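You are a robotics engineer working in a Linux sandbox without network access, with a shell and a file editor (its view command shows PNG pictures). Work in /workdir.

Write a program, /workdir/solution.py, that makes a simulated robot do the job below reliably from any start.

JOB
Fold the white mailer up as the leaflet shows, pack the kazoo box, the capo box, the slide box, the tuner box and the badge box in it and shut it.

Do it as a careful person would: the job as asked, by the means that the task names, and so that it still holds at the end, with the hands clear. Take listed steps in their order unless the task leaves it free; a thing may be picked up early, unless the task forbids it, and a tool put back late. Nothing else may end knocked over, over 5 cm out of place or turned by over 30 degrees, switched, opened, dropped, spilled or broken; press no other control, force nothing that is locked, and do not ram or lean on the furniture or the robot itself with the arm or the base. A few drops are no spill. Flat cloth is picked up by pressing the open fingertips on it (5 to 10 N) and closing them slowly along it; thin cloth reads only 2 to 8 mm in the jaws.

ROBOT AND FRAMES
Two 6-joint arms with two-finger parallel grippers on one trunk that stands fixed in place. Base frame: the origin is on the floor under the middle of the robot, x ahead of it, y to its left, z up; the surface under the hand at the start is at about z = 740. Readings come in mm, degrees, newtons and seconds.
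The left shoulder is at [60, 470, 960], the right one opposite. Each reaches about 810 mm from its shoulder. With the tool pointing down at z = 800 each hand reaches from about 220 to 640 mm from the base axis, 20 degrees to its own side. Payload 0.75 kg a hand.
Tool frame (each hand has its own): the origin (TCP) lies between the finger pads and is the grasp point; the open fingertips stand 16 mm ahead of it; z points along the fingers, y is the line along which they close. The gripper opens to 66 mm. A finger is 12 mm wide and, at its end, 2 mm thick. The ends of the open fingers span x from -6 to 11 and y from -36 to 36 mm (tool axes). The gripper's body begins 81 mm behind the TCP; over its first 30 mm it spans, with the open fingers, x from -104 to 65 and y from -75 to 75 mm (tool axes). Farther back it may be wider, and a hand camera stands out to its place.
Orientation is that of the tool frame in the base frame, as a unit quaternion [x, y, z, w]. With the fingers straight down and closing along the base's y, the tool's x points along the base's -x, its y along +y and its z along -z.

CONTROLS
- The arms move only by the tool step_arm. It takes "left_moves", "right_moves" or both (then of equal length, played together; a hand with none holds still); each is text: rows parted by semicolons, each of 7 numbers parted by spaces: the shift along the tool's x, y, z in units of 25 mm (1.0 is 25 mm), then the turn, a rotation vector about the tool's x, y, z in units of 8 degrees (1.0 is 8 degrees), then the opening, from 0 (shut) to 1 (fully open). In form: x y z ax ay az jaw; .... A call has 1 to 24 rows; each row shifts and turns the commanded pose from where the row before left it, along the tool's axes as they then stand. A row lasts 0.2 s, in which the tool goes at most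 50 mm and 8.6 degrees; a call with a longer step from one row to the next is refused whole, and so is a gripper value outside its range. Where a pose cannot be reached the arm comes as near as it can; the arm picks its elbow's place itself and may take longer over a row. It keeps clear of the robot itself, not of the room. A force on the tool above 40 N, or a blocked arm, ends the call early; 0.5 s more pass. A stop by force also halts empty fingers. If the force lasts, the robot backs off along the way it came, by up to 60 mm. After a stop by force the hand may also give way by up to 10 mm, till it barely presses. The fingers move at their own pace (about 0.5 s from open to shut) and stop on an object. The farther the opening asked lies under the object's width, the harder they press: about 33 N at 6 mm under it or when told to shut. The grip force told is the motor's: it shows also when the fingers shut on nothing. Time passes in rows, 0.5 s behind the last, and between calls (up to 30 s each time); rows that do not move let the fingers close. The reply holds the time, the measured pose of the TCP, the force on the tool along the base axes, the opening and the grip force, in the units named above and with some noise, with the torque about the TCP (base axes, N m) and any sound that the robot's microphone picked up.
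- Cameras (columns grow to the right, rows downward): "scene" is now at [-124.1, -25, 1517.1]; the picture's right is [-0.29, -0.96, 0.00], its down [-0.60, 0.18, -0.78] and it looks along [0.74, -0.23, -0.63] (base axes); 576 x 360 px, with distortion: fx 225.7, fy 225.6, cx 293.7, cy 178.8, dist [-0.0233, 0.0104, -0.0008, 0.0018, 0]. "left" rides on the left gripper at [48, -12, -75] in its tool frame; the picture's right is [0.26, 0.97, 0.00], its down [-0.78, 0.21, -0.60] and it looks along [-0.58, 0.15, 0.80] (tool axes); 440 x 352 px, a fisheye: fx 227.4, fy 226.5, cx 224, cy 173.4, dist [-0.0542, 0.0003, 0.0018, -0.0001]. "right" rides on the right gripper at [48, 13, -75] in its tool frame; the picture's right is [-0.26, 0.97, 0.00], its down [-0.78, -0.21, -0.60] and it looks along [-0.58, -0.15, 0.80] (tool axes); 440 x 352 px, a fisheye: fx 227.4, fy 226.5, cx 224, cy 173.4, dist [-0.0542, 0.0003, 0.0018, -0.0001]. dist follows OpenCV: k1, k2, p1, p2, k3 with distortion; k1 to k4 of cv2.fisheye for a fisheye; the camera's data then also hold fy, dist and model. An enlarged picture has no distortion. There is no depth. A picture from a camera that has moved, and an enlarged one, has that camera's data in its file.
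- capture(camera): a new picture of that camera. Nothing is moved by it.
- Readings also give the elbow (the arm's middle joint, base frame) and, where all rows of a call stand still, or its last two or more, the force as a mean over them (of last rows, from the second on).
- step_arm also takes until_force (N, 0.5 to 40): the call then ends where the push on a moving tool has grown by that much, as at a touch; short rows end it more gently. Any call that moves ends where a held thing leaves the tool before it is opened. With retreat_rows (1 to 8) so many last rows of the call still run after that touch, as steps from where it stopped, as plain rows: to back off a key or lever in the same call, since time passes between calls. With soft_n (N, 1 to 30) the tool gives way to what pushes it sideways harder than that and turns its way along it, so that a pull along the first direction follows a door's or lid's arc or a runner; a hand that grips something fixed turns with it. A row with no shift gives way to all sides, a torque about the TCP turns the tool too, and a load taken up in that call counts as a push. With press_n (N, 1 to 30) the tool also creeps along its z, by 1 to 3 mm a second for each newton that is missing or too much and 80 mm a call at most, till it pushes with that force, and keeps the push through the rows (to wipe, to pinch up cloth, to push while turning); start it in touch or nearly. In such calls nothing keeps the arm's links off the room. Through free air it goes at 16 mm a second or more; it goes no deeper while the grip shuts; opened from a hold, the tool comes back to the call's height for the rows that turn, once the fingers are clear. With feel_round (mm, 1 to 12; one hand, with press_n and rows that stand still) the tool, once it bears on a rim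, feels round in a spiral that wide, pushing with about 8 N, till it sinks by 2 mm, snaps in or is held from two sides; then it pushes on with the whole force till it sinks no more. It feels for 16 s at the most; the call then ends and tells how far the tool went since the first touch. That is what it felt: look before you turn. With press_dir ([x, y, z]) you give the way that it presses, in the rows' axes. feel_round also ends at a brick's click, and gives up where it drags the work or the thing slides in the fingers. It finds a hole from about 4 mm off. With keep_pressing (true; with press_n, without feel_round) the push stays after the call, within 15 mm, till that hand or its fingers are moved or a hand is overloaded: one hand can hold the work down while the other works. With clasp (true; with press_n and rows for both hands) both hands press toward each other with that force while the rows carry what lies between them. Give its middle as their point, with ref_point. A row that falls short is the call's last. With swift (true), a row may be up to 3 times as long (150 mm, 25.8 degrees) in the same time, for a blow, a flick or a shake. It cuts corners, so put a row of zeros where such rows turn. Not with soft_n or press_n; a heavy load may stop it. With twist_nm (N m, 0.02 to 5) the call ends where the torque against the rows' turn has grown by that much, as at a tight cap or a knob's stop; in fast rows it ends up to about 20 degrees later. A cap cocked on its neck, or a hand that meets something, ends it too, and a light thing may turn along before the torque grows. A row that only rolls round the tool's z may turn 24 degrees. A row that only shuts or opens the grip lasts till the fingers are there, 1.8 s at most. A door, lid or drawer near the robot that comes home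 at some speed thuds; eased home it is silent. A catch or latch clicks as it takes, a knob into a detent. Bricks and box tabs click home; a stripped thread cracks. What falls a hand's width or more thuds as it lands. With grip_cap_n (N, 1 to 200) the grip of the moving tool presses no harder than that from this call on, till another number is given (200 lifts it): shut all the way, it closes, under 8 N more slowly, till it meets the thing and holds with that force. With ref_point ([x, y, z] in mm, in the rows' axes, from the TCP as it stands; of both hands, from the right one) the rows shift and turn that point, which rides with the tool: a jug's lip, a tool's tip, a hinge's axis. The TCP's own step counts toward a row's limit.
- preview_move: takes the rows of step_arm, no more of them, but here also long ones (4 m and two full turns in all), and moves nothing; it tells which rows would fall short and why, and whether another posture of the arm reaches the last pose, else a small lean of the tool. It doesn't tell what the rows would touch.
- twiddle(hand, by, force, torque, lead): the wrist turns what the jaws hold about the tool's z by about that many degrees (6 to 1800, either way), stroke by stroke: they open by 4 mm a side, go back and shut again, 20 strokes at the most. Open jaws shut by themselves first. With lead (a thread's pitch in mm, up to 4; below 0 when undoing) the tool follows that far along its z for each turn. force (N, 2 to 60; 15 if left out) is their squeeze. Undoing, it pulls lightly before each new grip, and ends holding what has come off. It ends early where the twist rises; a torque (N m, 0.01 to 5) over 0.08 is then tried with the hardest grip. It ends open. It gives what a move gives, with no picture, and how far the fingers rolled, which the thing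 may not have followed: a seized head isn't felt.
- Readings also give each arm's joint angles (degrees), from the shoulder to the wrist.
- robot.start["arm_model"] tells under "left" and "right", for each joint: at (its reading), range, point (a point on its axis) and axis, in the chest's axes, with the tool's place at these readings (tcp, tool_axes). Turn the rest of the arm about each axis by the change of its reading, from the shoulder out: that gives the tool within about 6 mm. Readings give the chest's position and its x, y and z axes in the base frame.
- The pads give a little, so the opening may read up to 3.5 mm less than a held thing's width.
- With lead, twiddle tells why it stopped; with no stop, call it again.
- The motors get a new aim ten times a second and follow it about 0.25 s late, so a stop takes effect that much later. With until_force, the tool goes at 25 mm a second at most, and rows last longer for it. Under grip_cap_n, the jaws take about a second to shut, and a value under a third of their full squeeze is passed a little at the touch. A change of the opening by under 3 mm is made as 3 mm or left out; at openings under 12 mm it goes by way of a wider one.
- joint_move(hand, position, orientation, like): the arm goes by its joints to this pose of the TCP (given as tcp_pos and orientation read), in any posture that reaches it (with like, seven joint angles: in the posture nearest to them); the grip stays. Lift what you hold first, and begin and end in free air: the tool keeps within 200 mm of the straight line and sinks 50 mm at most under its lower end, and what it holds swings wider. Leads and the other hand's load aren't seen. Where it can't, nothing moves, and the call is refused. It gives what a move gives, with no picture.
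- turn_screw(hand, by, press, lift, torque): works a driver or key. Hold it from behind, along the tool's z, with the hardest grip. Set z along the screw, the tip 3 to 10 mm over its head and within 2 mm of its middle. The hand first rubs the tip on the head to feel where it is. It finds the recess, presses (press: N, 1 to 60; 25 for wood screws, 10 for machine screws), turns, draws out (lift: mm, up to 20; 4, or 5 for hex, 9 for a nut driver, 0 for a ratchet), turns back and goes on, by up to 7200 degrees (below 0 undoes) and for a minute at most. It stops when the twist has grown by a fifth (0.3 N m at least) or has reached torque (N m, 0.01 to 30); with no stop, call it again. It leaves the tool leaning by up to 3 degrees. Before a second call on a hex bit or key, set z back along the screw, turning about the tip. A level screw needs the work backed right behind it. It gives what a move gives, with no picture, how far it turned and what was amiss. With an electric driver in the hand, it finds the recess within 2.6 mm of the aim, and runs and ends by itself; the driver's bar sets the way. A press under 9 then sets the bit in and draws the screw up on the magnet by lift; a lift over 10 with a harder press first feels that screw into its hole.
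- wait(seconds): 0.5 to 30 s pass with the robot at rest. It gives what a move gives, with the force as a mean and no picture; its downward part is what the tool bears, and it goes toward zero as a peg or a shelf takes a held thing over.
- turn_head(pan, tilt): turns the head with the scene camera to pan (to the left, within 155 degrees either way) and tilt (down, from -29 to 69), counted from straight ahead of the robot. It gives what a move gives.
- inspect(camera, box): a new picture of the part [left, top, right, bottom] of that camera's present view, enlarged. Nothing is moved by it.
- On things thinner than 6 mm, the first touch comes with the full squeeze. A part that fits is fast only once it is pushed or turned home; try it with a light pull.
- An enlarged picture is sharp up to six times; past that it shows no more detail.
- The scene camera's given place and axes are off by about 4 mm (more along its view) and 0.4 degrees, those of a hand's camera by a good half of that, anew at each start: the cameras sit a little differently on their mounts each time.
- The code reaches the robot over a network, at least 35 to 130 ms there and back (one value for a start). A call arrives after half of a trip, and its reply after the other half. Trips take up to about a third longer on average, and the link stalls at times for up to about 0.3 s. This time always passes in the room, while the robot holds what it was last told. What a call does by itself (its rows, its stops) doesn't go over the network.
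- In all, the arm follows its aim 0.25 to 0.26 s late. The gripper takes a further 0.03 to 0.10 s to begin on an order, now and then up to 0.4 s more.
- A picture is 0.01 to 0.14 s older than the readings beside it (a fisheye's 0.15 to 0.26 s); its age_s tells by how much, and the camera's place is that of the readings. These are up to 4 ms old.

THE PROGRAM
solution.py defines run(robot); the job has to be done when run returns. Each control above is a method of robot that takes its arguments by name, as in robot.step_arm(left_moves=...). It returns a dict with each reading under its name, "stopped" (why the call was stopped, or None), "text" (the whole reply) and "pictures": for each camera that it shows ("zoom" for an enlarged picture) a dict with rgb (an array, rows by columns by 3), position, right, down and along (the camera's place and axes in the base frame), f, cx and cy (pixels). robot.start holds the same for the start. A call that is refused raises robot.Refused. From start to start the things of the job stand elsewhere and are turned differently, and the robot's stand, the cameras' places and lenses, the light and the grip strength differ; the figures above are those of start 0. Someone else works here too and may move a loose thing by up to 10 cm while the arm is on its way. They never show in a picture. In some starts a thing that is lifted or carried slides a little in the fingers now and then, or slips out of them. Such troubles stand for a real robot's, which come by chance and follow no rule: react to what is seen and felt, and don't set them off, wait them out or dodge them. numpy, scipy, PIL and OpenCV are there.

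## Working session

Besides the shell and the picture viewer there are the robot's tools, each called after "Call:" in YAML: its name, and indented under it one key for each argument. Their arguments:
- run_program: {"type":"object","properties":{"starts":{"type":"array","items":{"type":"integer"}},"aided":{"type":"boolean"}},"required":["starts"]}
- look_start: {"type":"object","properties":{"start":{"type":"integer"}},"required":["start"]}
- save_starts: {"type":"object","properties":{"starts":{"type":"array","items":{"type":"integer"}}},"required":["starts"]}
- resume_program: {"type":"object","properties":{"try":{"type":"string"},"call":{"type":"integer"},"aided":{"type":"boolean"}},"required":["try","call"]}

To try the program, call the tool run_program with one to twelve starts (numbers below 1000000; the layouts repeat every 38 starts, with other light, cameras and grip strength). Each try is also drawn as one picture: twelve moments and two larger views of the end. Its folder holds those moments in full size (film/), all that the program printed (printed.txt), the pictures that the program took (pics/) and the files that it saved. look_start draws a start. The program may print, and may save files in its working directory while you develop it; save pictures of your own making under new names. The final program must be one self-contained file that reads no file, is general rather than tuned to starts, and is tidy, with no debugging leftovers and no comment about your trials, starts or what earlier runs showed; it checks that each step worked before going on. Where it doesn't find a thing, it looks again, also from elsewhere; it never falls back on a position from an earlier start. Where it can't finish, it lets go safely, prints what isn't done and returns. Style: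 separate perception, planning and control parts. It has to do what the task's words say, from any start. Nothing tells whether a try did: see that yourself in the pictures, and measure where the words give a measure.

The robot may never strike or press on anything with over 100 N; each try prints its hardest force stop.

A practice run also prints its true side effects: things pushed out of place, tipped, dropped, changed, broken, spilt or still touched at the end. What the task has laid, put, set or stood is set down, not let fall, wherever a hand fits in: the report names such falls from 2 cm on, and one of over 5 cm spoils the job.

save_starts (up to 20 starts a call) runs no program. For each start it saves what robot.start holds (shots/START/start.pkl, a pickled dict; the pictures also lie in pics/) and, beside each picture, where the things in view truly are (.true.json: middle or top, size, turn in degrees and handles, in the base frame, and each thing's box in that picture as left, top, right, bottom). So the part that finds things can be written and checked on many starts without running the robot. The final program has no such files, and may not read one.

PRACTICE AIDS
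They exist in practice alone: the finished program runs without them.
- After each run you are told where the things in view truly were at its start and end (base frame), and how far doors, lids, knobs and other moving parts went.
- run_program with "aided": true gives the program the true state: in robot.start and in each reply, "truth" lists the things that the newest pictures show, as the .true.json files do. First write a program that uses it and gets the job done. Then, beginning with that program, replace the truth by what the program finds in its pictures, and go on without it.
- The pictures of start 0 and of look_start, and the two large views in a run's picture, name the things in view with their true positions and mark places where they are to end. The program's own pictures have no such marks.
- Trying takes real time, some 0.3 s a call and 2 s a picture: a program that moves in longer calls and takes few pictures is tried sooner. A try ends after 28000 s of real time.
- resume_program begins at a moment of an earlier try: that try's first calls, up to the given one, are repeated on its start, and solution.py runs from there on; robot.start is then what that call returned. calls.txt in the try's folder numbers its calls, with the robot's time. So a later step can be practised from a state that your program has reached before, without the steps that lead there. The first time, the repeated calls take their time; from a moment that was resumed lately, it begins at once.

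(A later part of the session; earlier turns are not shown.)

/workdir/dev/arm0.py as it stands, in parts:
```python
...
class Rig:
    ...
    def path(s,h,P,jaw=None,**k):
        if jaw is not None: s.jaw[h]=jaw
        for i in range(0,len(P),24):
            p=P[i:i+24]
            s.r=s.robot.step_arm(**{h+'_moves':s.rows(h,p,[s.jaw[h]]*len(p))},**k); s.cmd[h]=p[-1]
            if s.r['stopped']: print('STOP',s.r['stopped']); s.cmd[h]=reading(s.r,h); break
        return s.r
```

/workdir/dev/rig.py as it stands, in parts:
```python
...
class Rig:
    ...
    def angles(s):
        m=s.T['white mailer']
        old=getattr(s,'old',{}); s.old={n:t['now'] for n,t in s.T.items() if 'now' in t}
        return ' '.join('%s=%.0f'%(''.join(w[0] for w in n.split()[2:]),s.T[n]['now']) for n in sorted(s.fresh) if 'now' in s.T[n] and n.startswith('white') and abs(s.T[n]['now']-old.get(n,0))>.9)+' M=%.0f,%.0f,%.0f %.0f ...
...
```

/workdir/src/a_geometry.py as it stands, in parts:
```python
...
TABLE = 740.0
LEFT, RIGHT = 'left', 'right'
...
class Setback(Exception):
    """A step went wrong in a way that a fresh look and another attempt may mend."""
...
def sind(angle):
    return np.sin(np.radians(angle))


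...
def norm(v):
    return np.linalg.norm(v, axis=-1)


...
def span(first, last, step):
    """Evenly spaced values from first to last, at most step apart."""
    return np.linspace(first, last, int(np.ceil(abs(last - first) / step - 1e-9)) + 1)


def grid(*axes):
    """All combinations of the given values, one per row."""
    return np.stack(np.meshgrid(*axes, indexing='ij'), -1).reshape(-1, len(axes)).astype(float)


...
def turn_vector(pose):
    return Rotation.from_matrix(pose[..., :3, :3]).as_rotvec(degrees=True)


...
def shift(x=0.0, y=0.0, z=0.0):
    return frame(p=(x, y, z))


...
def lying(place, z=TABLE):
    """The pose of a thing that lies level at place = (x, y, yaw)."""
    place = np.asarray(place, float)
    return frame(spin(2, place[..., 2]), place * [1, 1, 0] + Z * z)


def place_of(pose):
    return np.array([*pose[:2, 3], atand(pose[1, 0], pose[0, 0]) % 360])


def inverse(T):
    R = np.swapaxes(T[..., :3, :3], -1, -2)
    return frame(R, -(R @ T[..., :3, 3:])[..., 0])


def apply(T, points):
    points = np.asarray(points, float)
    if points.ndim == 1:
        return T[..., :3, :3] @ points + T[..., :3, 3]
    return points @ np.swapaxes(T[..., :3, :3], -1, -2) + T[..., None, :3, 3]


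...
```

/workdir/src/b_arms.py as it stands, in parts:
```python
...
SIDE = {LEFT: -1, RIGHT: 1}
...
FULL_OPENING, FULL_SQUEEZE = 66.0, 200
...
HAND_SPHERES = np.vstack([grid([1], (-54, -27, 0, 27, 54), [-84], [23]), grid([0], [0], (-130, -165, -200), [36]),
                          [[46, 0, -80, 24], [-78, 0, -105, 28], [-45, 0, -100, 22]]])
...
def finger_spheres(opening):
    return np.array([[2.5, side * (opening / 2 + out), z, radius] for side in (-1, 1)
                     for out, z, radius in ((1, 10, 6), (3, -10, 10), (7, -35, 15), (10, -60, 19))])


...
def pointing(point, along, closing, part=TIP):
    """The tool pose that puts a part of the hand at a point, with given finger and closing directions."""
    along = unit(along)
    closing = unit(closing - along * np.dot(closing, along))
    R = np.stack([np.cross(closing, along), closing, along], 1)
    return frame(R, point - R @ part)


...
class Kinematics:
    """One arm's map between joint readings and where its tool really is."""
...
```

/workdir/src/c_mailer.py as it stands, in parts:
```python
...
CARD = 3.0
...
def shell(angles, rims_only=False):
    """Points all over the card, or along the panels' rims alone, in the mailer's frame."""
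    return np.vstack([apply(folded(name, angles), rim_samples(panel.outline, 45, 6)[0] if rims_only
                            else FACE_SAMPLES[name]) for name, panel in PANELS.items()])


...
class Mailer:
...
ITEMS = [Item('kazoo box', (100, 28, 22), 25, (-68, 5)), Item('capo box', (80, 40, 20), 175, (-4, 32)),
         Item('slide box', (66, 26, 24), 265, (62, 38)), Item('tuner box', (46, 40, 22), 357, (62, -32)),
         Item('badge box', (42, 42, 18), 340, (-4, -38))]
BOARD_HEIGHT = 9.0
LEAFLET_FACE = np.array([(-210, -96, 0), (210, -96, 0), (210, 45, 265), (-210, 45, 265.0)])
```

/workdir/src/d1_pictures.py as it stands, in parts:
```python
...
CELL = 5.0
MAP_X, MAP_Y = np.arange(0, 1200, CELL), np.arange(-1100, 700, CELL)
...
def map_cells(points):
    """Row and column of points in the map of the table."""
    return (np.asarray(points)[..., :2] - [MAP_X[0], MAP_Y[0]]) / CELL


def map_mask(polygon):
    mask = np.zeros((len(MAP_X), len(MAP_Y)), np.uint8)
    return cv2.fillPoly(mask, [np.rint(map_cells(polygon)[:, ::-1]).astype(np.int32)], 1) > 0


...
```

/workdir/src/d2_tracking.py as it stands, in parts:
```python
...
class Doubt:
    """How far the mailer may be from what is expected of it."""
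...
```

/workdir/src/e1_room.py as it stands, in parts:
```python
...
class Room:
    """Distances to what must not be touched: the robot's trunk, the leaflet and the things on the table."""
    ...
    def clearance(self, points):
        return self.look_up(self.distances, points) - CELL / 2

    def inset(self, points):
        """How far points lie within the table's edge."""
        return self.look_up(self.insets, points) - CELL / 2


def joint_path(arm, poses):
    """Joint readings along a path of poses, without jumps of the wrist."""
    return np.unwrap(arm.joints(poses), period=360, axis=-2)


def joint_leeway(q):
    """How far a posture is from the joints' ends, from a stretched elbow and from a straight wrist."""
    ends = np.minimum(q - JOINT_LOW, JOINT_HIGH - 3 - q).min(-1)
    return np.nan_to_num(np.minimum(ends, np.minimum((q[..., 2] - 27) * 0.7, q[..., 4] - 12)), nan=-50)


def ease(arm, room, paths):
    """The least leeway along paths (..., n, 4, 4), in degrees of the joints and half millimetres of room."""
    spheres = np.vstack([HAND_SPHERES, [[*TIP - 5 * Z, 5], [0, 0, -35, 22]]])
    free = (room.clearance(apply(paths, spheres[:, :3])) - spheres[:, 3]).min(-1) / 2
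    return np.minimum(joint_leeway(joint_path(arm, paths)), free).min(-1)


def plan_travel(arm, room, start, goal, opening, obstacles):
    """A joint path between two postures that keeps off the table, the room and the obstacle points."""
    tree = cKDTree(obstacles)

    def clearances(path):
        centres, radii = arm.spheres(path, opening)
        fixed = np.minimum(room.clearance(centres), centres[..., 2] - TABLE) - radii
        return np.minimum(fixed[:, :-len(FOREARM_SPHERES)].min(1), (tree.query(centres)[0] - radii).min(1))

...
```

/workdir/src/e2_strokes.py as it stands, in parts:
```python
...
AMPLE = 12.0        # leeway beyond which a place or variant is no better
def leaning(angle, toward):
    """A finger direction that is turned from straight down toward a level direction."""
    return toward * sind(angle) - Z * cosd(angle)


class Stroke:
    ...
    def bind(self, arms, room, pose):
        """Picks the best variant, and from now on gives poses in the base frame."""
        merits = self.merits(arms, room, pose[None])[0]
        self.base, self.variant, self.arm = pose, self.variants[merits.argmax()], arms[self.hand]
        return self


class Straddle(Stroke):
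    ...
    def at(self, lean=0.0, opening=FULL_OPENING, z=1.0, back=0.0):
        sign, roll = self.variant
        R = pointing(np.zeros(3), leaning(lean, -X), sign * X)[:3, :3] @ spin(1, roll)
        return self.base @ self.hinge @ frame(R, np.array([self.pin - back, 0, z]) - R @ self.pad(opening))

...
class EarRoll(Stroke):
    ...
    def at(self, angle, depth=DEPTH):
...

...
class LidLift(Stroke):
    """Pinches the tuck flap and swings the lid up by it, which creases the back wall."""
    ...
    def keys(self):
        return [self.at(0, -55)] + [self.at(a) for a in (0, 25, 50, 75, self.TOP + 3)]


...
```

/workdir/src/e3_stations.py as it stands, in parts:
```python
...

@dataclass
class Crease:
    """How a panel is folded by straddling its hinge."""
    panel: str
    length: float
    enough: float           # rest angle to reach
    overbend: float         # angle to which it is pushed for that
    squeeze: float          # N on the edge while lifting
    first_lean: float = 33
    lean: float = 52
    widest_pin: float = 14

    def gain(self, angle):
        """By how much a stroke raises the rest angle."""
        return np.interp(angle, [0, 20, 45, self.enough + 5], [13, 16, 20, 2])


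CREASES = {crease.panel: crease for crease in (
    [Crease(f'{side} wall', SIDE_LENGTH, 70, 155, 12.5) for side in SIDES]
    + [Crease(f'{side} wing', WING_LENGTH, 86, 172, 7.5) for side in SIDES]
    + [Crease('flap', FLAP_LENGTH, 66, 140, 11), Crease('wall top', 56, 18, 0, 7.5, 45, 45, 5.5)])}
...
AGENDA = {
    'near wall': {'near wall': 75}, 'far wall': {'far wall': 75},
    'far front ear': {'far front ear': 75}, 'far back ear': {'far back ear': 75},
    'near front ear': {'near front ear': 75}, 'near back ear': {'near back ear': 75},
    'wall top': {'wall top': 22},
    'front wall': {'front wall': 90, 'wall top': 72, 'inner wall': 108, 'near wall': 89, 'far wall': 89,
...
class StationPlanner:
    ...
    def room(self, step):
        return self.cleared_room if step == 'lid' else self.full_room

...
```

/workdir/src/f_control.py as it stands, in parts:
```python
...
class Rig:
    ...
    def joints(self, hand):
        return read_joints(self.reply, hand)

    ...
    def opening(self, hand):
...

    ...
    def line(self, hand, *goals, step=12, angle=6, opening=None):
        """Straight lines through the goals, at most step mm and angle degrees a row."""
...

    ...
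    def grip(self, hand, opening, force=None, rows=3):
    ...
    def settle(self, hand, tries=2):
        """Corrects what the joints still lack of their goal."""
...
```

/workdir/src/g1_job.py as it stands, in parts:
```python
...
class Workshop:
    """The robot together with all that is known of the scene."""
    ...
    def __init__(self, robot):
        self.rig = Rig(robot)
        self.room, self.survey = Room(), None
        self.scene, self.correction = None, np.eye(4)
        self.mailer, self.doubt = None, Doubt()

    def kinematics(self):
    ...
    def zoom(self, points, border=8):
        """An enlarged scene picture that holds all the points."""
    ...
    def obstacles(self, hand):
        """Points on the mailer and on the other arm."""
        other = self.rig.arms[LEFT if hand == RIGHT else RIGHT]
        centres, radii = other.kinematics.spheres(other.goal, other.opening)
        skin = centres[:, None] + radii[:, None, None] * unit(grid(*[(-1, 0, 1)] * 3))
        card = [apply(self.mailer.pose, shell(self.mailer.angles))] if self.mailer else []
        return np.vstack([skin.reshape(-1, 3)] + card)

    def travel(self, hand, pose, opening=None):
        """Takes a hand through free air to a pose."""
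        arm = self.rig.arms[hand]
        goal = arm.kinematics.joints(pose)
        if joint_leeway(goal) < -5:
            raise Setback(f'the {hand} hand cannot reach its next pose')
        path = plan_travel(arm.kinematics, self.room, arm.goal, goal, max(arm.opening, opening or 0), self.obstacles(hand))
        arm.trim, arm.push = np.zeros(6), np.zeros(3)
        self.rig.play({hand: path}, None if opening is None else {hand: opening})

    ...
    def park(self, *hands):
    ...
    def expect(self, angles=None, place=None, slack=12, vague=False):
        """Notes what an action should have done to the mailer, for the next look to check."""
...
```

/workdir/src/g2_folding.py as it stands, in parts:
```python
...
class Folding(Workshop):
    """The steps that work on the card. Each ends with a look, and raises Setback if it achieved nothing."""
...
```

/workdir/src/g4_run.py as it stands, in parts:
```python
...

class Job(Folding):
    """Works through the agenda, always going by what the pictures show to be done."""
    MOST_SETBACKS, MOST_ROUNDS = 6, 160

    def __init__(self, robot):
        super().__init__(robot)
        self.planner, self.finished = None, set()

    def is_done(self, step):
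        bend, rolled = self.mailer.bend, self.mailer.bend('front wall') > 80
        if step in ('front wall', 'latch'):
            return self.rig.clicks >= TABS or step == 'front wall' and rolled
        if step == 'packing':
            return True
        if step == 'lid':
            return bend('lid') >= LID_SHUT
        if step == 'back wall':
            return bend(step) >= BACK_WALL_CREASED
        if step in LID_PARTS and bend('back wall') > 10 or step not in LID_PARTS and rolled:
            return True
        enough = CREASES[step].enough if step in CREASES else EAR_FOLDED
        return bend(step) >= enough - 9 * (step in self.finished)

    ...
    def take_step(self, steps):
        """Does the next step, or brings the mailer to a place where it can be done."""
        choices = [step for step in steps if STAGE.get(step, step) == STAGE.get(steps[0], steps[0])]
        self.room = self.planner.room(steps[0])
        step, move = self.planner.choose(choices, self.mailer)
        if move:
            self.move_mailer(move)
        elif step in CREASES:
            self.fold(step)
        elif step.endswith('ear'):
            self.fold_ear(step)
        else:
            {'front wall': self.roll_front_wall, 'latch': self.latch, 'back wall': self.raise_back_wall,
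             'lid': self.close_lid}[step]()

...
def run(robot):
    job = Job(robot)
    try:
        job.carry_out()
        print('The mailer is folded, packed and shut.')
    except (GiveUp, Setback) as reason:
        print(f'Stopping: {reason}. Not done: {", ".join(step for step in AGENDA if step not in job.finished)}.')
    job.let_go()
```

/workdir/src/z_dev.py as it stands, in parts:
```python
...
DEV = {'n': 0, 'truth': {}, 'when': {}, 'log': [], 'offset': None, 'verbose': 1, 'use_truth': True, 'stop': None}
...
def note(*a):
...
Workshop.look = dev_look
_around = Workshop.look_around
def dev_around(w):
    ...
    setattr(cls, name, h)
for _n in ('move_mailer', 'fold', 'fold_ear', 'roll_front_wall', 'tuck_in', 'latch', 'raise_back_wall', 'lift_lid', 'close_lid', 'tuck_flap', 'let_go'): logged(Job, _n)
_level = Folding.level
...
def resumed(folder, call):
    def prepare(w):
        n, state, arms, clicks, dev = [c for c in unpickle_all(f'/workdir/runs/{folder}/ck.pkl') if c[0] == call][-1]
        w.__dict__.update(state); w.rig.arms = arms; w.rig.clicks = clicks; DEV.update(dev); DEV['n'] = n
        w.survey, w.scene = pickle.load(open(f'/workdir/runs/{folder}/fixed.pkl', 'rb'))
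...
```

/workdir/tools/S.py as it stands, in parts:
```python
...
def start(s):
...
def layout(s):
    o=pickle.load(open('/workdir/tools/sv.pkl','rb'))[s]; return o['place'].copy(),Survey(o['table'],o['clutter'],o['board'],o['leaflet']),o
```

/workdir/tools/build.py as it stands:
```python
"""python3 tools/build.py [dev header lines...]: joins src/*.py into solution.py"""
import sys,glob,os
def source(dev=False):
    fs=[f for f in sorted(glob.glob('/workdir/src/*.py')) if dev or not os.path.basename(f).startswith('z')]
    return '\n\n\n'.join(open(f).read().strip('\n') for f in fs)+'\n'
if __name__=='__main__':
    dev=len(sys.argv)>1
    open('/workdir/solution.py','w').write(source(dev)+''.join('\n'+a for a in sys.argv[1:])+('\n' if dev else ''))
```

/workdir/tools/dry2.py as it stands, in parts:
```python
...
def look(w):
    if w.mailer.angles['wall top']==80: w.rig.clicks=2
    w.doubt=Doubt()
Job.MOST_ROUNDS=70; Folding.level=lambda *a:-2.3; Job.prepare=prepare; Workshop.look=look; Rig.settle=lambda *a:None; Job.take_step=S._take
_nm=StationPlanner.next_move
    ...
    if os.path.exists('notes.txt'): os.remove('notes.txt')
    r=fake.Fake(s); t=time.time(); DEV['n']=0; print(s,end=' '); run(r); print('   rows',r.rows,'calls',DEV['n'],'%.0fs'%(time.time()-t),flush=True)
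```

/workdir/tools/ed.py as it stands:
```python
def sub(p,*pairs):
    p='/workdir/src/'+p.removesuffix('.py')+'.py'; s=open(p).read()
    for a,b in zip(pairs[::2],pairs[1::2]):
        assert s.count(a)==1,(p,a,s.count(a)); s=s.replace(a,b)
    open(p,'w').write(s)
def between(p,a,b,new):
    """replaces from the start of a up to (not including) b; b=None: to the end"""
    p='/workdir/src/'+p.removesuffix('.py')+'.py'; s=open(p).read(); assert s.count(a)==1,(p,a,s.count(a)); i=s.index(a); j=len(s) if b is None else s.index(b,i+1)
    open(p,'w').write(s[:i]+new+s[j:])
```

View /workdir/view/a.png

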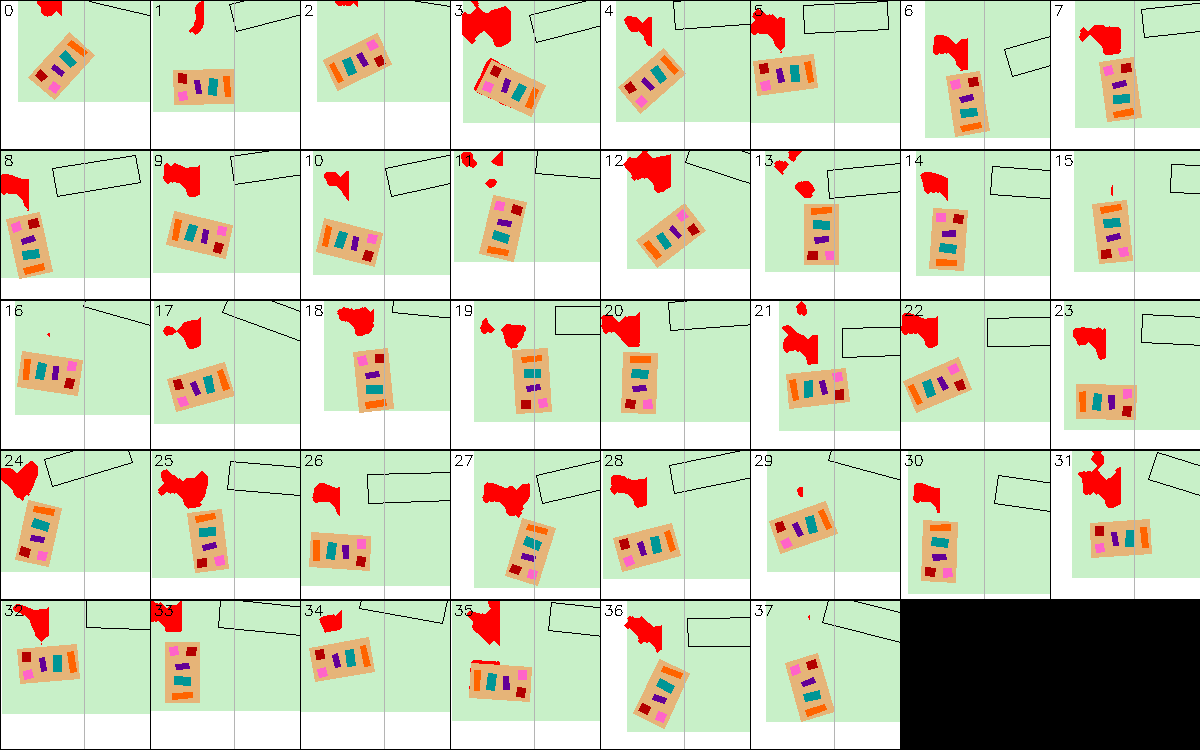

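```bash
cd /workdir/src; cat > e4_packing.py <<'EOF'
# ======================================================================================================
# Planning: bringing a box to its slot
# ======================================================================================================

CARRY_HEIGHT, FINGER_PLAY = 72.0, 18.0
RELAY_PLACES = grid(span(240, 540, 25), span(-150, 250, 25), span(0, 330, 30))


@dataclass
class Transfer:
    hand: str
    grasp: np.ndarray       # the tool's pose in the box's frame
    width: float
    goal: np.ndarray        # the box's pose at the end
    into_tray: bool


def grasps_of(size):
    """Tool poses in a box's frame, with the width between the fingers and the lean of the hand."""
    options = [(along, across, lean, sign) for along, across in ((X, Y), (Y, X)) if across @ size < FULL_OPENING - FINGER_PLAY
               for lean in (0, 12, -12, 24, -24, 35, -35, 45, -45, 54, -54) for sign in (1, -1)]
    poses = [pointing(8 * sind(lean) * along + (5.5 + 4 * abs(sind(lean))) * Z, leaning(lean, along), sign * across)
             for along, across, lean, sign in options]
    return np.array(poses), np.array([option[1] @ size for option in options]), np.array([option[2] for option in options])


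def slot_poses(item, mailer):
    """The ways in which a box may lie in its slot."""
    turns = (90, 270, 0, 180) if item.size[0] - item.size[1] < 8 else (90, 270)
    return mailer.pose @ lying([(*item.slot, yaw) for yaw in turns], CARD)


class TransferPlanner:
    """Finds a hand that can take a box to its slot, or else to a place from which the other hand can."""
    GOOD = 7.0

    def __init__(self, arms, room, survey, mailer, box, others):
        self.arms, self.room, self.survey, self.mailer, self.box = arms, room, survey, mailer, box
        self.grasps, self.widths, self.leans = grasps_of(box.size)
        self.obstacles = cKDTree(np.vstack([apply(mailer.pose, shell(mailer.angles))] + [other.skin() for other in others]))

    def merits(self, hand, boxes):
        """How well a hand gets at boxes that lie at these poses, for each of them and each grasp."""
        poses = boxes[:, None] @ self.grasps
        paths = np.stack([poses, shift(z=CARRY_HEIGHT / 2) @ poses, shift(z=CARRY_HEIGHT) @ poses], 2)
        merits = np.minimum(joint_leeway(joint_path(self.arms[hand], paths)).min(2), AMPLE)
        for width in set(self.widths):
            some = (merits > -3) & (self.widths == width)
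            body = apply(poses[some], HAND_SPHERES[:, :3])
            body = np.minimum(self.room.clearance(body), body[..., 2] - TABLE) - HAND_SPHERES[:, 3]
            spheres = np.vstack([HAND_SPHERES, finger_spheres(width + FINGER_PLAY)])
            free = self.obstacles.query(apply(paths[some], spheres[:, :3]), distance_upper_bound=60)[0] - spheres[:, 3]
            merits[some] = np.minimum(merits[some], np.minimum(body.min(1) / 2, free.min((1, 2)) + 4))
        return merits - 0.06 * np.abs(self.leans)

    def relay_poses(self):
        """Free places on the table and on the board."""
        rim = apply(lying(RELAY_PLACES), grid((-0.5, 0, 0.5), (-0.5, 0.5), [0]) * (self.box.size + 24))
        rows, columns = np.moveaxis(np.rint(map_cells(rim)).astype(int), -1, 0)
        on_board = self.survey.board[rows, columns].all(1)
        on_table = (self.room.clearance(rim + 3 * Z).min(1) > 0) & (self.room.inset(rim).min(1) > 10)
        under_card = map_mask(cv2.convexHull(apply(self.mailer.pose, shell(self.mailer.angles))[:, :2].astype(np.float32))[:, 0])
        free = (on_board | on_table) & ~under_card[rows, columns].any(1) & (self.obstacles.query(rim + 18 * Z)[0].min(1) > 18)
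        return lying(RELAY_PLACES[free], TABLE + BOARD_HEIGHT * on_board[free, None])

    def plan(self):
        slots, relays = slot_poses(self.box.item, self.mailer), self.relay_poses()
        taking = {hand: self.merits(hand, self.box.pose[None]) for hand in SIDE}
        putting = {hand: self.merits(hand, slots) for hand in SIDE}
        options = [(np.minimum(taking[hand], putting[hand]), hand, slots) for hand in SIDE]
        if max(merits.max() for merits, _, _ in options) < self.GOOD and len(relays):
            at_relay = {hand: self.merits(hand, relays) for hand in SIDE}
            onward = np.max([np.minimum(at_relay[hand], putting[hand].max(0)).max(1) for hand in SIDE], 0)
            detour = norm((relays - self.box.pose)[:, :3, 3]) / 200 + norm(turn_vector(relays @ inverse(self.box.pose))) / 200
            options += [(np.minimum(np.minimum(taking[hand], at_relay[hand]), onward[:, None]) - 3 - detour[:, None], hand, relays)
                        for hand in SIDE]
        merits, hand, goals = max(options, key=lambda option: option[0].max())
        if merits.max() < -11:
            raise Setback(f'the {self.box.item.name} is out of reach')
        goal, grasp = np.unravel_index(merits.argmax(), merits.shape)
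        return Transfer(hand, self.grasps[grasp], self.widths[grasp], goals[goal], goals is slots)
EOF
cat > g3_packing.py <<'EOF'
# ======================================================================================================
# The job: packing
# ======================================================================================================

class Packer(Folding):
    """Puts the boxes in the tray, one after the other."""

    def __init__(self, robot):
        super().__init__(robot)
        self.packed = []

    def pack_next(self):
        """Takes the next box to its slot, or a part of the way there."""
        item = next(item for item in ITEMS if item.name not in self.packed)
        for each in ITEMS:
            if each is item or each.name not in self.boxes:
                self.locate(each)
        box = self.boxes[item.name]
        others = [other for other in self.boxes.values() if other is not box]
        transfer = TransferPlanner(self.kinematics(), self.room, self.survey, self.mailer, box, others).plan()
        self.park(LEFT if transfer.hand == RIGHT else RIGHT)
        self.pick_up(box, transfer)
        try:
            self.deliver(box, transfer)
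        except Setback:
            self.put_back(box, transfer)
            raise
        if transfer.into_tray:
            self.packed.append(item.name)
            self.check_tray()

    def check_held(self, box, transfer):
        if not -5 < self.rig.opening(transfer.hand) - transfer.width < 4:
            raise Setback(f'the {box.item.name} is not held')

    def pick_up(self, box, transfer):
        rig, hand = self.rig, transfer.hand
        self.travel(hand, shift(z=CARRY_HEIGHT) @ box.pose @ transfer.grasp, transfer.width + FINGER_PLAY)
        if box.distance_from(self.locate(box.item)) > 5:
            raise Setback(f'the {box.item.name} has been moved')
        grasp = box.pose @ transfer.grasp
        rig.line(hand, shift(z=30) @ grasp)
        rig.settle(hand)
        rig.line(hand, grasp, step=6)
        if (rig.pose(hand) - grasp)[2, 3] > 6:
            raise Setback(f'the fingers did not get down beside the {box.item.name}')
        rig.grip(hand, 0, 18, rows=6)
        self.check_held(box, transfer)

    def deliver(self, box, transfer):
        rig, hand, tray = self.rig, transfer.hand, self.mailer.pose
        rig.line(hand, shift(z=CARRY_HEIGHT) @ rig.goal(hand))
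        self.check_held(box, transfer)
        self.travel(hand, shift(z=CARRY_HEIGHT) @ transfer.goal @ transfer.grasp, load=25)
        self.check_held(box, transfer)
        goal = transfer.goal
        if transfer.into_tray:
            self.look()
            goal = self.mailer.pose @ inverse(tray) @ goal
            if norm((goal - transfer.goal)[:3, 3]) > 20:
                raise Setback('the mailer has been moved')
        self.set_down(box, transfer, goal)

    def set_down(self, box, transfer, goal):
        rig, hand, pose = self.rig, transfer.hand, goal @ transfer.grasp
        rig.line(hand, shift(z=CARRY_HEIGHT) @ pose, shift(z=22) @ pose)
        rig.settle(hand)
        rig.line(hand, shift(z=-1) @ pose, step=4)
        self.check_held(box, transfer)
        rig.grip(hand, transfer.width + 12)
        rig.line(hand, shift(z=CARRY_HEIGHT + 10) @ pose)
        self.boxes[box.item.name] = Box(box.item, goal, box.size)

    def put_back(self, box, transfer):
        """Returns a box that is still held to where it was taken from."""
        rig, hand = self.rig, transfer.hand
        if rig.opening(hand) > 10:
            rig.line(hand, shift(z=max(TABLE + CARRY_HEIGHT + 20 - rig.goal(hand)[2, 3], 0)) @ rig.goal(hand))
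            self.travel(hand, shift(z=CARRY_HEIGHT) @ box.pose @ transfer.grasp, load=25)
            self.set_down(box, transfer, box.pose)

    def check_tray(self):
        """Looks whether the last box, or when the tray is full every box, lies in its slot."""
        self.park(LEFT, RIGHT)
        self.expect(slack=4)
        self.look()
        for item in ITEMS:
            if item.name in self.packed[-1:] or len(self.packed) == len(ITEMS):
                box = self.locate(item)
                if min(box.distance_from(Box(item, slot, box.size)) for slot in slot_poses(item, self.mailer)) > 14:
                    self.packed.remove(item.name)
                    raise Setback(f'the {item.name} does not lie in its slot')
EOF
cat > /tmp/e1.py <<'EOF'
import sys; sys.path.insert(0,'/workdir/tools')
from ed import *
sub('c_mailer', "BOARD_HEIGHT = 9.0\n", '''

@dataclass
class Box:
    """An item as it lies: the pose of the middle of its underside, and its length, width and height."""
    item: Item
    pose: np.ndarray
    size: np.ndarray

    def skin(self):
        return apply(self.pose, grid(*[span(-s / 2, s / 2, 7) for s in self.size[:2]], span(0, self.size[2], 12)))

    def distance_from(self, other):
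        """How far its corners lie from those of another."""
        mine, theirs = (apply(box.pose, grid((-0.5, 0.5), (-0.5, 0.5), [0]) * box.size)[:, :2] for box in (self, other))
        return norm(mine[:, None] - theirs).min(1).max()


BOARD_HEIGHT = 9.0
''')
sub('e1_room', "def plan_travel(arm, room, start, goal, opening, obstacles):", "def plan_travel(arm, room, start, goal, opening, obstacles, load=0):",
 "        centres, radii = arm.spheres(path, opening)\n", "        centres, radii = arm.spheres(path, opening)\n        radii[0] += load\n")
sub('g1_job', "    def travel(self, hand, pose, opening=None):\n        \"\"\"Takes a hand through free air to a pose.\"\"\"", "    def travel(self, hand, pose, opening=None, load=0):\n        \"\"\"Takes a hand through free air to a pose; load is how far what it holds stands out.\"\"\"",
 "        path = plan_travel(arm.kinematics, self.room, arm.goal, goal, max(arm.opening, opening or 0), self.obstacles(hand))", "        width = max(self.rig.opening(hand), opening or 0)\n        path = plan_travel(arm.kinematics, self.room, arm.goal, goal, width, self.obstacles(hand), load)",
 "self.mailer, self.doubt = None, Doubt()", "self.mailer, self.doubt, self.boxes = None, Doubt(), {}",
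 "        return np.vstack([skin.reshape(-1, 3)] + card)", "        return np.vstack([skin.reshape(-1, 3), *card, *(box.skin() for box in self.boxes.values())])", '"""Points on the mailer and on the other arm."""', '"""Points on the mailer, on the boxes and on the other arm."""')
sub('g4_run', "class Job(Folding):", "class Job(Packer):", "        if step == 'packing':\n            return True\n", "        if step == 'packing':\n            return len(self.packed) == len(ITEMS)\n",
 "             'lid': self.close_lid}", "             'packing': self.pack_next, 'lid': self.close_lid}")
sub('z_dev', "_around = Workshop.look_around", '''_locate = getattr(Workshop, 'locate', None)
def dev_locate(w, item):
    e = dict(item=item.name, expected=copy.deepcopy(w.boxes.get(item.name)), mailer=copy.deepcopy(w.mailer), corr=w.correction, since=DEV['n'], boxes=copy.deepcopy(w.boxes), arms={h: (a.kinematics, w.rig.joints(h), w.rig.opening(h)) for h, a in w.rig.arms.items()})
    msg = ''
    if _locate: e['seen'] = copy.deepcopy(_locate(w, item))
    elif item.name in w.boxes: w.zoom(w.boxes[item.name].skin(), 25)
    else: w.zoom(np.c_[np.argwhere(w.survey.board)[::7] * CELL + [MAP_X[0], MAP_Y[0]], np.full(len(np.argwhere(w.survey.board)[::7]), TABLE)])
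    e['until'] = DEV['n']; t = DEV['truth'].get(item.name)
    if t:
        if DEV['when'][item.name] <= e['since'] and DEV['use_truth']: w.zoom([t['centre']], 60); t = DEV['truth'][item.name]
        lo, hi = t['foot_top_z']; size = np.array(item.size, float)
        if abs(hi - lo - size[1]) < abs(hi - lo - size[2]) - 1 and t['tilt'] > 45: size = size[[0, 2, 1]]
        b = Box(item, (DEV['offset'] if DEV['offset'] is not None else np.eye(4)) @ lying([*t['centre'][:2], t['yaw']], lo), size); e['truth'] = b
        if 'seen' in e: msg = 'ERR %.1f' % b.distance_from(e['seen'])
        if DEV['use_truth']: w.boxes[item.name] = b
        msg += ' tilt %d' % t['tilt'] if t['tilt'] else ''
    b = w.boxes[item.name]; note('  box', e['since'] + 1, item.name, place_of(b.pose), b.pose[2, 3], msg)
    with open('boxes.pkl', 'ab') as f: pickle.dump(e, f)
    return b
Workshop.locate = dev_locate
_pick = Packer.pick_up
def dev_pick(w, box, t):
    note('  pick', box.item.name, t.hand, 'lean %.0f' % np.degrees(np.arccos(-t.grasp[2, 2])), 'to', place_of(t.goal), 'tray' if t.into_tray else 'relay'); _pick(w, box, t)
Packer.pick_up = dev_pick
_around = Workshop.look_around''', "'raise_back_wall', 'lift_lid',", "'raise_back_wall', 'pack_next', 'lift_lid',")
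EOF
python3 /tmp/e1.py; cd ../tools; cat >> /tmp/p.txt <<'EOF'
EOF
python3 - <<'EOF'
s=open('dry2.py').read()
s=s.replace("Job.MOST_ROUNDS=70;","""def locate(w,item):
    if item.name not in w.boxes:
        t=start(s)[1][item.name]; w.boxes[item.name]=Box(item,lying([*t['centre'][:2],t['yaw']],749),np.array(item.size,float))
    return w.boxes[item.name]
Workshop.locate=locate; Packer.check_held=lambda *a:None
Job.MOST_ROUNDS=90;""").replace("    if w.mailer.angles['wall top']==80: w.rig.clicks=2\n","").replace("Folding.level=","Folding.seat_tabs=lambda w,s:setattr(w.rig,'clicks',2); Folding.level=").replace("print('   rows'","print('  ',' '.join(l.split()[3][0]+l.split()[5] for l in open('notes.txt') if l.startswith('  pick')),'rows'")
open('dry2.py','w').write(s)
EOF
(timeout 550 python3 dry2.py 0 1 2 3 4 5 6 7 8 9 10 11 12 > /tmp/o1 2>&1 &  timeout 550 python3 dry2.py 19 20 21 22 23 24 25 26 27 28 29 30 > /tmp/o2 2>&1; wait); cat /tmp/o1 /tmp/o2 | sed 's/The mailer is folded, packed and shut./ok/' | tr '\n' ' ' | sed 's/s \([0-9]\)/s\n\1/g' | cut -c1-600
```

```text
0 packing: the kazoo box is out of reach packing: the kazoo box is out of reach packing: the kazoo box is out of reach packing: the kazoo box is out of reach packing: the kazoo box is out of reach packing: the kazoo box is out of reach packing: the kazoo box is out of reach Stopping: packing keeps failing. Not done: packing, lid.     rows
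3991 calls
405 23s
1 ok    r12 l0 r24 l35 r0 l0 r12 l12 r0 rows
5308 calls
533 22s
2 packing: the fingers did not get down beside the slide box packing: the fingers did not get down beside the slide box packing: the fingers did not get down beside the slide box packing: the fingers did not get down beside the slide box packing: the fingers did not get down beside the slide box packing: the fingers did not get down beside the slide box packing: the fingers did not get down beside the slide box Stopping: packing keeps failing. Not done: packing, lid.    l0 r12 l12 r12 l24 l24 l24 l24 l24 l24 l24 rows
5024 calls
504 20s
3 ok    r12 l0 r12 l0 r0 l0 r0 l0 r0 rows
5114 calls
519 22s
4 packing: the fingers did not get down beside the kazoo box packing: the fingers did not get down beside the kazoo box packing: the fingers did not get down beside the kazoo box packing: the fingers did not get down beside the kazoo box packing: the fingers did not get down beside the kazoo box packing: the fingers did not get down beside the kazoo box packing: the fingers did not get down beside the kazoo box Stopping: packing keeps failing. Not done: packing, lid.    r45 r45 r45 r45 r45 r45 r45 rows
4448 calls
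447 22s
5 ok    l0 r12 l0 r0 l0 r0 l0 r12 l0 r0 rows
5417 calls
545 28s
6 back wall: the right arm cannot follow the path back wall: the right arm cannot follow the path back wall: the right arm cannot follow the path back wall: the right arm cannot follow the path back wall: the right arm cannot follow the path back wall: the right arm cannot follow the path back wall: the right arm cannot follow the path Stopping: back wall keeps failing. Not done: back wall, packing, lid.     rows
5007 calls
516 22s
7 ok    r12 r24 l0 r0 l24 r12 l0 r0 rows
5094 calls
519 21s
8 ok    l12 r12 l0 r0 l0 r0 l0 r12 l0 r0 rows
5347 calls
542 27s
9 ok    l45 r12 l0 r0 l0 r0 r12 l24 r0 rows
5201 calls
526 21s
10 packing: the fingers did not get down beside the badge box packing: the fingers did not get down beside the badge box packing: the fingers did not get down beside the badge box packing: the fingers did not get down beside the badge box packing: the fingers did not get down beside the badge box packing: the fingers did not get down beside the badge box packing: the fingers did not get down beside the badge box Stopping: packing keeps failing. Not done: packing, lid.    l12 r12 l0 r0 l0 r0 r12 r24 r24 r24 r24 r24 r24 r24 rows
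5381 calls
542 21s
11 ok    l0 r12 l0 r0 l0 r0 l12 r12 l24 r0 rows
5334 calls
544 21s
12 packing: the fingers did not get down beside the kazoo box packing: the fingers did not get down beside the kazoo box packing: the fingers did not get down beside the kazoo box packing: the fingers did not get down beside the kazoo box packing: the fingers did not get down beside the kazoo box packing: the fingers did not get down beside the kazoo box packing: the fingers did not get down beside the kazoo box Stopping: packing keeps failing. Not done: packing, lid.    r35 r35 r35 r35 r35 r35 r35 rows
4866 calls
477 19s
19 packing: the fingers did not get down beside the kazoo box packing: the fingers did not get down beside the kazoo box packing: the fingers did not get down beside the kazoo box packing: the fingers did not get down beside the kazoo box packing: the fingers did not get down beside the kazoo box packing: the fingers did not get down beside the kazoo box packing: the fingers did not get down beside the kazoo box Stopping: packing keeps failing. Not done: packing, lid.    l45 l45 l45 l45 l45 l45 l45 rows
4353 calls
442 23s
20 ok    l0 r12 l0 r0 l0 r0 l0 r12 l0 r0 rows
5180 calls
534 24s
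21 packing: the fingers did not get down beside the slide box packing: the fingers did not get down beside the slide box packing: the fingers did not get down beside the slide box packing: the fingers did not get down beside the slide box packing: the fingers did not get down beside the slide box packing: the fingers did not get down beside the slide box packing: the fingers did not get down beside the slide box Stopping: packing keeps failing. Not done: packing, lid.    l0 r12 l0 r0 r35 r35 r35 r35 r35 r35 r35 rows
4976 calls
506 22s
22 ok    l0 r12 l0 r0 l0 r0 l0 r12 l24 r0 rows
5334 calls
537 23s
23 ok    l0 r12 l12 r0 l24 r0 r0 r12 rows
4982 calls
503 21s
24 ok    l0 r12 l0 r0 l0 r0 l0 r12 l0 r0 rows
5204 calls
538 28s
25 packing: the fingers did not get down beside the tuner box packing: the fingers did not get down beside the tuner box packing: the fingers did not get down beside the tuner box packing: the fingers did not get down beside the tuner box packing: the fingers did not get down beside the tuner box packing: the fingers did not get down beside the tuner box packing: the fingers did not get down beside the tuner box Stopping: packing keeps failing. Not done: packing, lid.    l12 r12 l0 r0 l12 r0 r35 r35 r35 r35 r35 r35 r35 rows
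5037 calls
513 25s
26 ok    l0 r12 l0 r0 l0 r0 r12 l0 r0 rows
5217 calls
529 23s
27 ok    r12 r12 r0 l24 r0 r24 rows
4904 calls
495 22s
28 packing: the fingers did not get down beside the kazoo box packing: the fingers did not get down beside the kazoo box packing: the fingers did not get down beside the kazoo box packing: the fingers did not get down beside the kazoo box packing: the fingers did not get down beside the kazoo box packing: the fingers did not get down beside the kazoo box packing: the fingers did not get down beside the kazoo box Stopping: packing keeps failing. Not done: packing, lid.    r24 r24 r24 r24 r24 r24 r24 rows
4585 calls
458 20s
29 packing: the fingers did not get down beside the kazoo box packing: the fingers did not get down beside the kazoo box packing: the fingers did not get down beside the kazoo box packing: the fingers did not get down beside the kazoo box packing: the fingers did not get down beside the kazoo box packing: the fingers did not get down beside the kazoo box packing: the fingers did not get down beside the kazoo box Stopping: packing keeps failing. Not done: packing, lid.    r35 r35 r35 r35 r35 r35 r35 rows
4692 calls
453 19s
30 ok    l0 r12 l0 r0 l0 r0 l12 r12 l24 r0 rows
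5362 calls
561 34s 
```

```bash
cd /workdir/tools; cat > /tmp/e1.py <<'EOF'
import sys; sys.path.insert(0,'/workdir/tools')
from ed import *
sub('e4_packing', "pointing(8 * sind(lean) * along + (5.5 + 4 * abs(sind(lean))) * Z, leaning(lean, along), sign * across)",
 "pointing(along * (8 * sind(lean) - along @ size * np.trunc(lean / 34) * 0.2) + (5.5 + 4 * abs(sind(lean))) * Z,\n                      leaning(lean, along), sign * across)")
sub('e3_stations', "self.cleared_room if step == 'lid' else", "self.cleared_room if step in ('packing', 'lid') else")
EOF
python3 /tmp/e1.py; sed -i 's/Rig.settle=lambda \*a:None;/Rig.settle=lambda *a:None; Rig.pose=Rig.goal;/' dry2.py
cat > dd.sh <<'EOF'
#!/bin/bash
# dd.sh starts...: dry runs on two cores, one short line each
cd /workdir/tools; A=(); B=(); i=0; for s in "$@"; do if ((i++%2)); then B+=($s); else A+=($s); fi; done
(timeout 560 python3 dry2.py ${A[@]} > /tmp/o1 2>&1 & if ((${#B[@]})); then timeout 560 python3 dry2.py ${B[@]} > /tmp/o2 2>&1; else : > /tmp/o2; fi; wait)
cat /tmp/o1 /tmp/o2 | sed 's/The mailer is folded, packed and shut./ok/' | uniq | awk '{printf "%s ",$0} /rows/{print ""}' | sed 's/  */ /g' | cut -c1-330 | sort -n
EOF
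chmod +x dd.sh; ./dd.sh $(seq 0 37)
```

```text
0 ok r45 r45 l0 r0 l0 r12 l12 r12 rows 5170 calls 525 19s 
1 ok r12 l0 r24 l35 r0 l0 r12 l12 r0 rows 5309 calls 533 20s 
2 ok l0 r12 l12 r12 l35 r24 l35 r12 l45 l35 r0 rows 5462 calls 558 20s 
3 ok r12 l0 r12 l0 r0 l0 r0 l0 r0 rows 5114 calls 519 20s 
4 ok r35 l0 r0 l0 r0 l0 r12 l0 r12 rows 5212 calls 530 22s 
5 ok l0 r12 l0 r0 l0 r0 l0 r12 l0 r0 rows 5415 calls 545 25s 
6 back wall: the right arm cannot follow the path back wall: the right arm cannot follow the path Stopping: back wall keeps failing. Not done: back wall, packing, lid. rows 5007 calls 516 22s 
7 ok r12 r24 l0 r0 l35 r0 l0 r0 rows 5086 calls 519 20s 
8 ok l12 r12 l0 r0 l0 r0 l0 r12 l0 r0 rows 5347 calls 542 25s 
9 ok l45 r12 l0 r0 l0 r0 r12 r35 rows 5076 calls 513 19s 
10 ok l12 r12 l0 r0 l0 r0 r12 r24 rows 5135 calls 520 20s 
11 ok r35 l0 r0 l0 r0 l12 r12 l35 r0 rows 5207 calls 530 21s 
12 ok r35 l0 r0 r24 r0 l35 r12 rows 5137 calls 518 20s 
13 ok l24 r12 l12 r0 r24 r24 r0 rows 5018 calls 507 18s 
14 ok l0 r12 l0 r0 l0 r0 l0 r12 l0 r0 rows 5453 calls 553 21s 
15 back wall: the right arm cannot follow the path back wall: the right arm cannot follow the path Stopping: back wall keeps failing. Not done: back wall, packing, lid. rows 4712 calls 490 17s 
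16 ok l45 r12 l0 r0 l35 r0 r24 l24 r0 rows 5144 calls 523 19s 
17 ok r24 l0 r0 l0 r0 l0 r12 l0 r0 rows 5255 calls 531 20s 
18 ok r12 r24 l12 r0 l35 l24 r0 rows 5036 calls 512 18s 
19 ok l35 r35 r35 r12 r0 r0 rows 4893 calls 494 17s 
20 ok l0 r12 l0 r0 l0 r0 l0 r12 l0 r0 rows 5180 calls 534 23s 
21 ok l0 r12 l0 r0 r24 r0 r12 rows 5084 calls 515 17s 
22 ok l0 r12 l0 r0 l0 r0 l0 r12 l24 r0 rows 5334 calls 537 20s 
23 ok l0 r12 l12 r0 l24 r0 r0 r12 rows 4982 calls 503 17s 
24 ok l0 r12 l0 r0 l0 r0 l0 r12 l0 r0 rows 5204 calls 538 23s 
25 ok l35 r12 l0 r0 l12 r0 r35 r12 rows 4923 calls 502 18s 
26 ok l0 r12 l0 r0 l0 r0 r12 l0 r0 rows 5217 calls 529 21s 
27 ok r12 r12 r0 l24 r0 r24 rows 4904 calls 495 18s 
28 ok r24 l0 r0 l0 r0 l0 r0 l0 r0 rows 5321 calls 533 22s 
29 ok r35 l0 r0 l0 r0 l0 r12 l0 r0 rows 5241 calls 528 20s 
30 ok l0 r12 l0 r0 l0 r0 l12 r12 l24 r0 rows 5362 calls 561 31s 
31 ok r12 r24 l0 r0 l0 r12 l0 r12 rows 5417 calls 536 18s 
32 ok l35 r12 l12 r12 l0 r0 l0 r12 l0 r0 rows 5461 calls 546 21s 
33 ok l0 r12 l0 r12 l0 r12 l12 r12 l0 r12 rows 5457 calls 557 21s 
34 ok l35 r12 l12 r12 l0 r0 l0 r12 l0 r0 rows 5418 calls 546 20s 
35 ok l24 r12 l0 r0 l35 r0 r12 l24 r0 rows 5196 calls 524 18s 
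36 ok l0 r12 l0 r0 r35 l0 r12 l12 r0 rows 5099 calls 523 20s 
37 ok r12 l12 r0 l12 r0 l24 r0 l24 r0 rows 5053 calls 516 19s 
```

```bash
cd /workdir/tools; for s in 6 15; do timeout 200 python3 dry2.py $s >/dev/null; grep -n -m3 -B5 -A4 "^raise_back" /tmp/dry$s/notes.txt | cut -c1-150 | head -16; done; cat t10.py
```

```text
48-fold flap @358 t=0
49-fold flap @367 t=0
50-fold flap @376 t=0
51-move? back wall (np.float64(1.4), np.float32(1.2), 'WallGrip', 'far wall', (1, 0), np.float64(3.1), '')
52-move_mailer [ 365.  -124.5  178. ] @385 t=0
53:raise_back_wall @393 t=0
54-lift_lid @409 t=0
55-let_go @414 t=0
56:raise_back_wall @420 t=0
57-lift_lid @426 t=0
58-let_go @430 t=0
59:raise_back_wall @436 t=0
60-lift_lid @442 t=0
61-let_go @446 t=0
62-raise_back_wall @452 t=0
63-lift_lid @458 t=0
39-fold flap @323 t=0
40-fold flap @331 t=0
41-fold flap @340 t=0
42-fold flap @349 t=0
43-fold flap @358 t=0
44:raise_back_wall @367 t=0
45-lift_lid @383 t=0
46-let_go @388 t=0
47:raise_back_wall @394 t=0
48-lift_lid @400 t=0
49-let_go @404 t=0
50:raise_back_wall @410 t=0
51-lift_lid @416 t=0
52-let_go @420 t=0
53-raise_back_wall @426 t=0
54-lift_lid @432 t=0
"""map of feasible places for a step"""
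from S import *
s=int(sys.argv[1]); p,sv,o=layout(s); room=Room(sv); arms={h:Kinematics(h) for h in SIDE}; P=StationPlanner(arms,room)
ang=Mailer(p).angles
print('start',p,'leaflet',sv.leaflet,'board',o['B'])
for st in AGENDA:
    if len(sys.argv)<3 or st in sys.argv[2:]:
        t=task_for(st,ang); L=t.leeway(arms,room,P.PLACES,ang); ok=L>1; b=L.argmax()
        print('%-15s n=%5d best %.1f at %s'%(st,ok.sum(),L[b],P.PLACES[b]), (P.PLACES[ok].min(0),P.PLACES[ok].max(0)) if ok.any() else '')
        if ok.sum()<30:
            C=np.minimum(card_leeway(room,P.PLACES,ang),room.inset(apply(lying(P.PLACES),t.footing)).min(1)/2); pl=P.PLACES[C>0]; print('   card ok',len(pl),pl.min(0),pl.max(0))
            for w in t.ways:
                M=np.array([k.merits(arms,room,lying(pl)).max(1) for k in w]); b=M.min(0).argmax()
                print('     ',pl[b],{type(k).__name__:(round(float(m[b]),1),int((m>1).sum())) for k,m in zip(w,M)})
    ang.update(AGENDA[st])
```

```bash
cd /workdir/tools; python3 - <<'EOF'
from ed import *
sub('e2_strokes', "[self.at(a) for a in (0, 25, 50, 75, self.TOP + 3)]", "[self.at(a) for a in (0, 25, 50, 65, 78, 90, self.TOP + 3)]")
EOF
./dd.sh 6 15; cat > /tmp/t.py <<'EOF'
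import sys; sys.path.insert(0,'/workdir/tools')
from S import *
p,sv,o=layout(6); room=Room(sv); arms={h:Kinematics(h) for h in SIDE}; A=Mailer(p).angles
for st in list(AGENDA)[:12]: A.update(AGENDA[st])
k=LidLift(A).bind(arms,room,lying([365,-124.5,178])); print(k.variant)
for a in (0,25,50,65,78,85,90,92.5,95,98): q=arms[RIGHT].joints(k.at(a)); print(a,q,joint_leeway(q))
EOF
python3 /tmp/t.py
```

```text
6 back wall: the right arm cannot follow the path back wall: the right arm cannot follow the path Stopping: back wall keeps failing. Not done: back wall, packing, lid. rows 5007 calls 516 21s 
15 back wall: the right arm cannot follow the path back wall: the right arm cannot follow the path Stopping: back wall keeps failing. Not done: back wall, packing, lid. rows 4712 calls 490 17s 
(1, 30)
0 [ -12.8   13.3  154.6  123.6   27.5 -126.5] 15.504405751473126
25 [ 15.9 -14.4 149.2 -30.2  19.   44.1] 7.02592636817273
50 [ 44.5  -9.3 128.9 -42.   60.1  62.3] 46.064881105772116
65 [ 55.1   2.5 113.  -44.   79.   62.3] 43.95131349073432
78 [ 61.4  16.   96.9 -46.7  94.1  58.7] 28.88912738383641
85 [ 63.9  24.3  87.2 -49.  101.9  55.2] 21.11257147172968
90 [ 65.3  30.5  79.8 -51.2 107.2  52. ] 15.787434008132962
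92.5 [ 65.9  33.3  76.7 -52.4 109.5  50.3] 13.455527111265283
95 [ 66.4  36.1  73.4 -53.8 111.8  48.5] 11.176865272469755
98 [ 67.   39.5  69.4 -55.6 114.5  46.1] 8.516060641482483
```

```bash
cd /workdir/tools; python3 - <<'EOF'
from ed import *
sub('e1_room', "    return np.minimum(joint_leeway(joint_path(arm, paths)), free).min(-1)", """    q = joint_path(arm, paths)
    flips = (np.abs(np.diff(q[..., 3], axis=-1)) > 100).any(-1)
    return np.minimum(joint_leeway(q), free).min(-1) - 30 * flips""")
EOF
./dd.sh 6 15 30 0; cd ..; python3 tools/build.py "resumed('069_start24',900)" "film('close_lid',['back wall','lid','flap','near back ear','far back ear','near wing','far wing'],5,10)" "only(12)"; python3 - <<'EOF'
import sys; sys.path.insert(0,'/workdir/tools')
from ed import *
sub('z_dev', "w.__dict__.update(state);", "w.__dict__.update(state);")
EOF
```

```text
0 ok r45 r45 l0 r0 l0 r12 l12 r12 rows 5170 calls 525 18s 
6 ok r12 r12 r24 r35 l0 r12 rows 5216 calls 524 27s 
15 ok l35 r12 l0 r0 l35 r0 r35 r12 rows 5310 calls 534 21s 
30 ok l0 r12 l0 r0 l0 r0 l12 r12 l24 r0 rows 5356 calls 561 29s 
```

Call:
resume_program:
  try: "069_start24"
  call: 900
  aided: true

```text
start 24: the program ran to its end; ended at 1960 s after 288 calls; force stops 0; side effects: none; picture: runs/071_start24/film.png
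truly, at the start (base frame, mm): white mailer middle [394.0, -132.0, 741.0], turned -165.0 degrees; kazoo box middle [549.0, 202.0, 760.0], turned -100.0 degrees; white mailer inside top [395.0, -134.0, 743.0], turned -165.0 degrees; capo box middle [478.0, 219.0, 759.0], turned -107.0 degrees; slide box middle [407.0, 236.0, 761.0], turned -98.0 degrees; tuner box middle [342.0, 297.0, 760.0], turned -106.0 degrees; badge box middle [322.0, 211.0, 758.0], turned -99.0 degrees; white mailer front wall middle [364.0, -18.0, 741.0], turned to -0.0 degrees (shut 90.0, open 0.0); order board middle [434.0, 230.0, 744.0], turned -103.0 degrees; white mailer wall top middle [357.0, 11.0, 741.0], turned to -0.0 degrees (shut 90.0, open 0.0); white mailer inner wall middle [349.0, 39.0, 741.0], turned to -0.0 degrees (shut 90.0, open 0.0); white mailer right front ear middle [236.0, -52.0, 741.0], turned to -0.0 degrees (shut 90.0, open 0.0); white mailer right side middle [265.0, -166.0, 741.0], turned to 0.0 degrees (shut 90.0, open 0.0); white mailer left front ear middle [493.0, 15.0, 741.0], turned to -0.0 degrees (shut 90.0, open 0.0); white mailer left side middle [523.0, -99.0, 741.0], turned to 0.0 degrees (shut 90.0, open 0.0); white mailer back wall middle [424.0, -247.0, 741.0], turned to -0.0 degrees (shut 90.0, open 0.0)
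truly, at the end (base frame, mm): white mailer middle [410.0, -156.0, 741.0], turned -177.0 degrees; kazoo box middle [475.0, -155.0, 754.0], turned -86.0 degrees; white mailer inside top [410.0, -157.0, 743.0], turned -177.0 degrees; capo box middle [416.0, -188.0, 753.0], turned -87.0 degrees; slide box middle [349.0, -201.0, 755.0], turned -85.0 degrees; tuner box middle [351.0, -129.0, 754.0], turned -176.0 degrees; badge box middle [412.0, -118.0, 752.0], turned 93.0 degrees; white mailer back wall middle [416.0, -248.0, 768.0], turned to 88.7 degrees (shut 90.0, open 0.0)
truly, parts that move: white mailer front wall turns from 90 (shut) to 0 (open) degrees: -0 at the start, -0 to 89.6 on the way, 89.6 at the end; white mailer wall top turns from 90 (shut) to 0 (open) degrees: -0 at the start, -0 to 80 on the way, 80 at the end; white mailer inner wall turns from 90 (shut) to 0 (open) degrees: -0 at the start, -0 to 99.1 on the way, 99.1 at the end; white mailer right front ear turns from 90 (shut) to 0 (open) degrees: -0 at the start, -0 to 89.6 on the way, 89.6 at the end; white mailer right side turns from 90 (shut) to 0 (open) degrees: 0 at the start, 0 to 89.6 on the way, 89.6 at the end; white mailer left front ear turns from 90 (shut) to 0 (open) degrees: -0 at the start, -0 to -0 on the way, -0 at the end; white mailer left side turns from 90 (shut) to 0 (open) degrees: 0 at the start, 0 to 89.6 on the way, 89.6 at the end; white mailer back wall turns from 90 (shut) to 0 (open) degrees: -0 at the start, -0 to 90.5 on the way, 88.7 at the end
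The mailer is folded, packed and shut.
```

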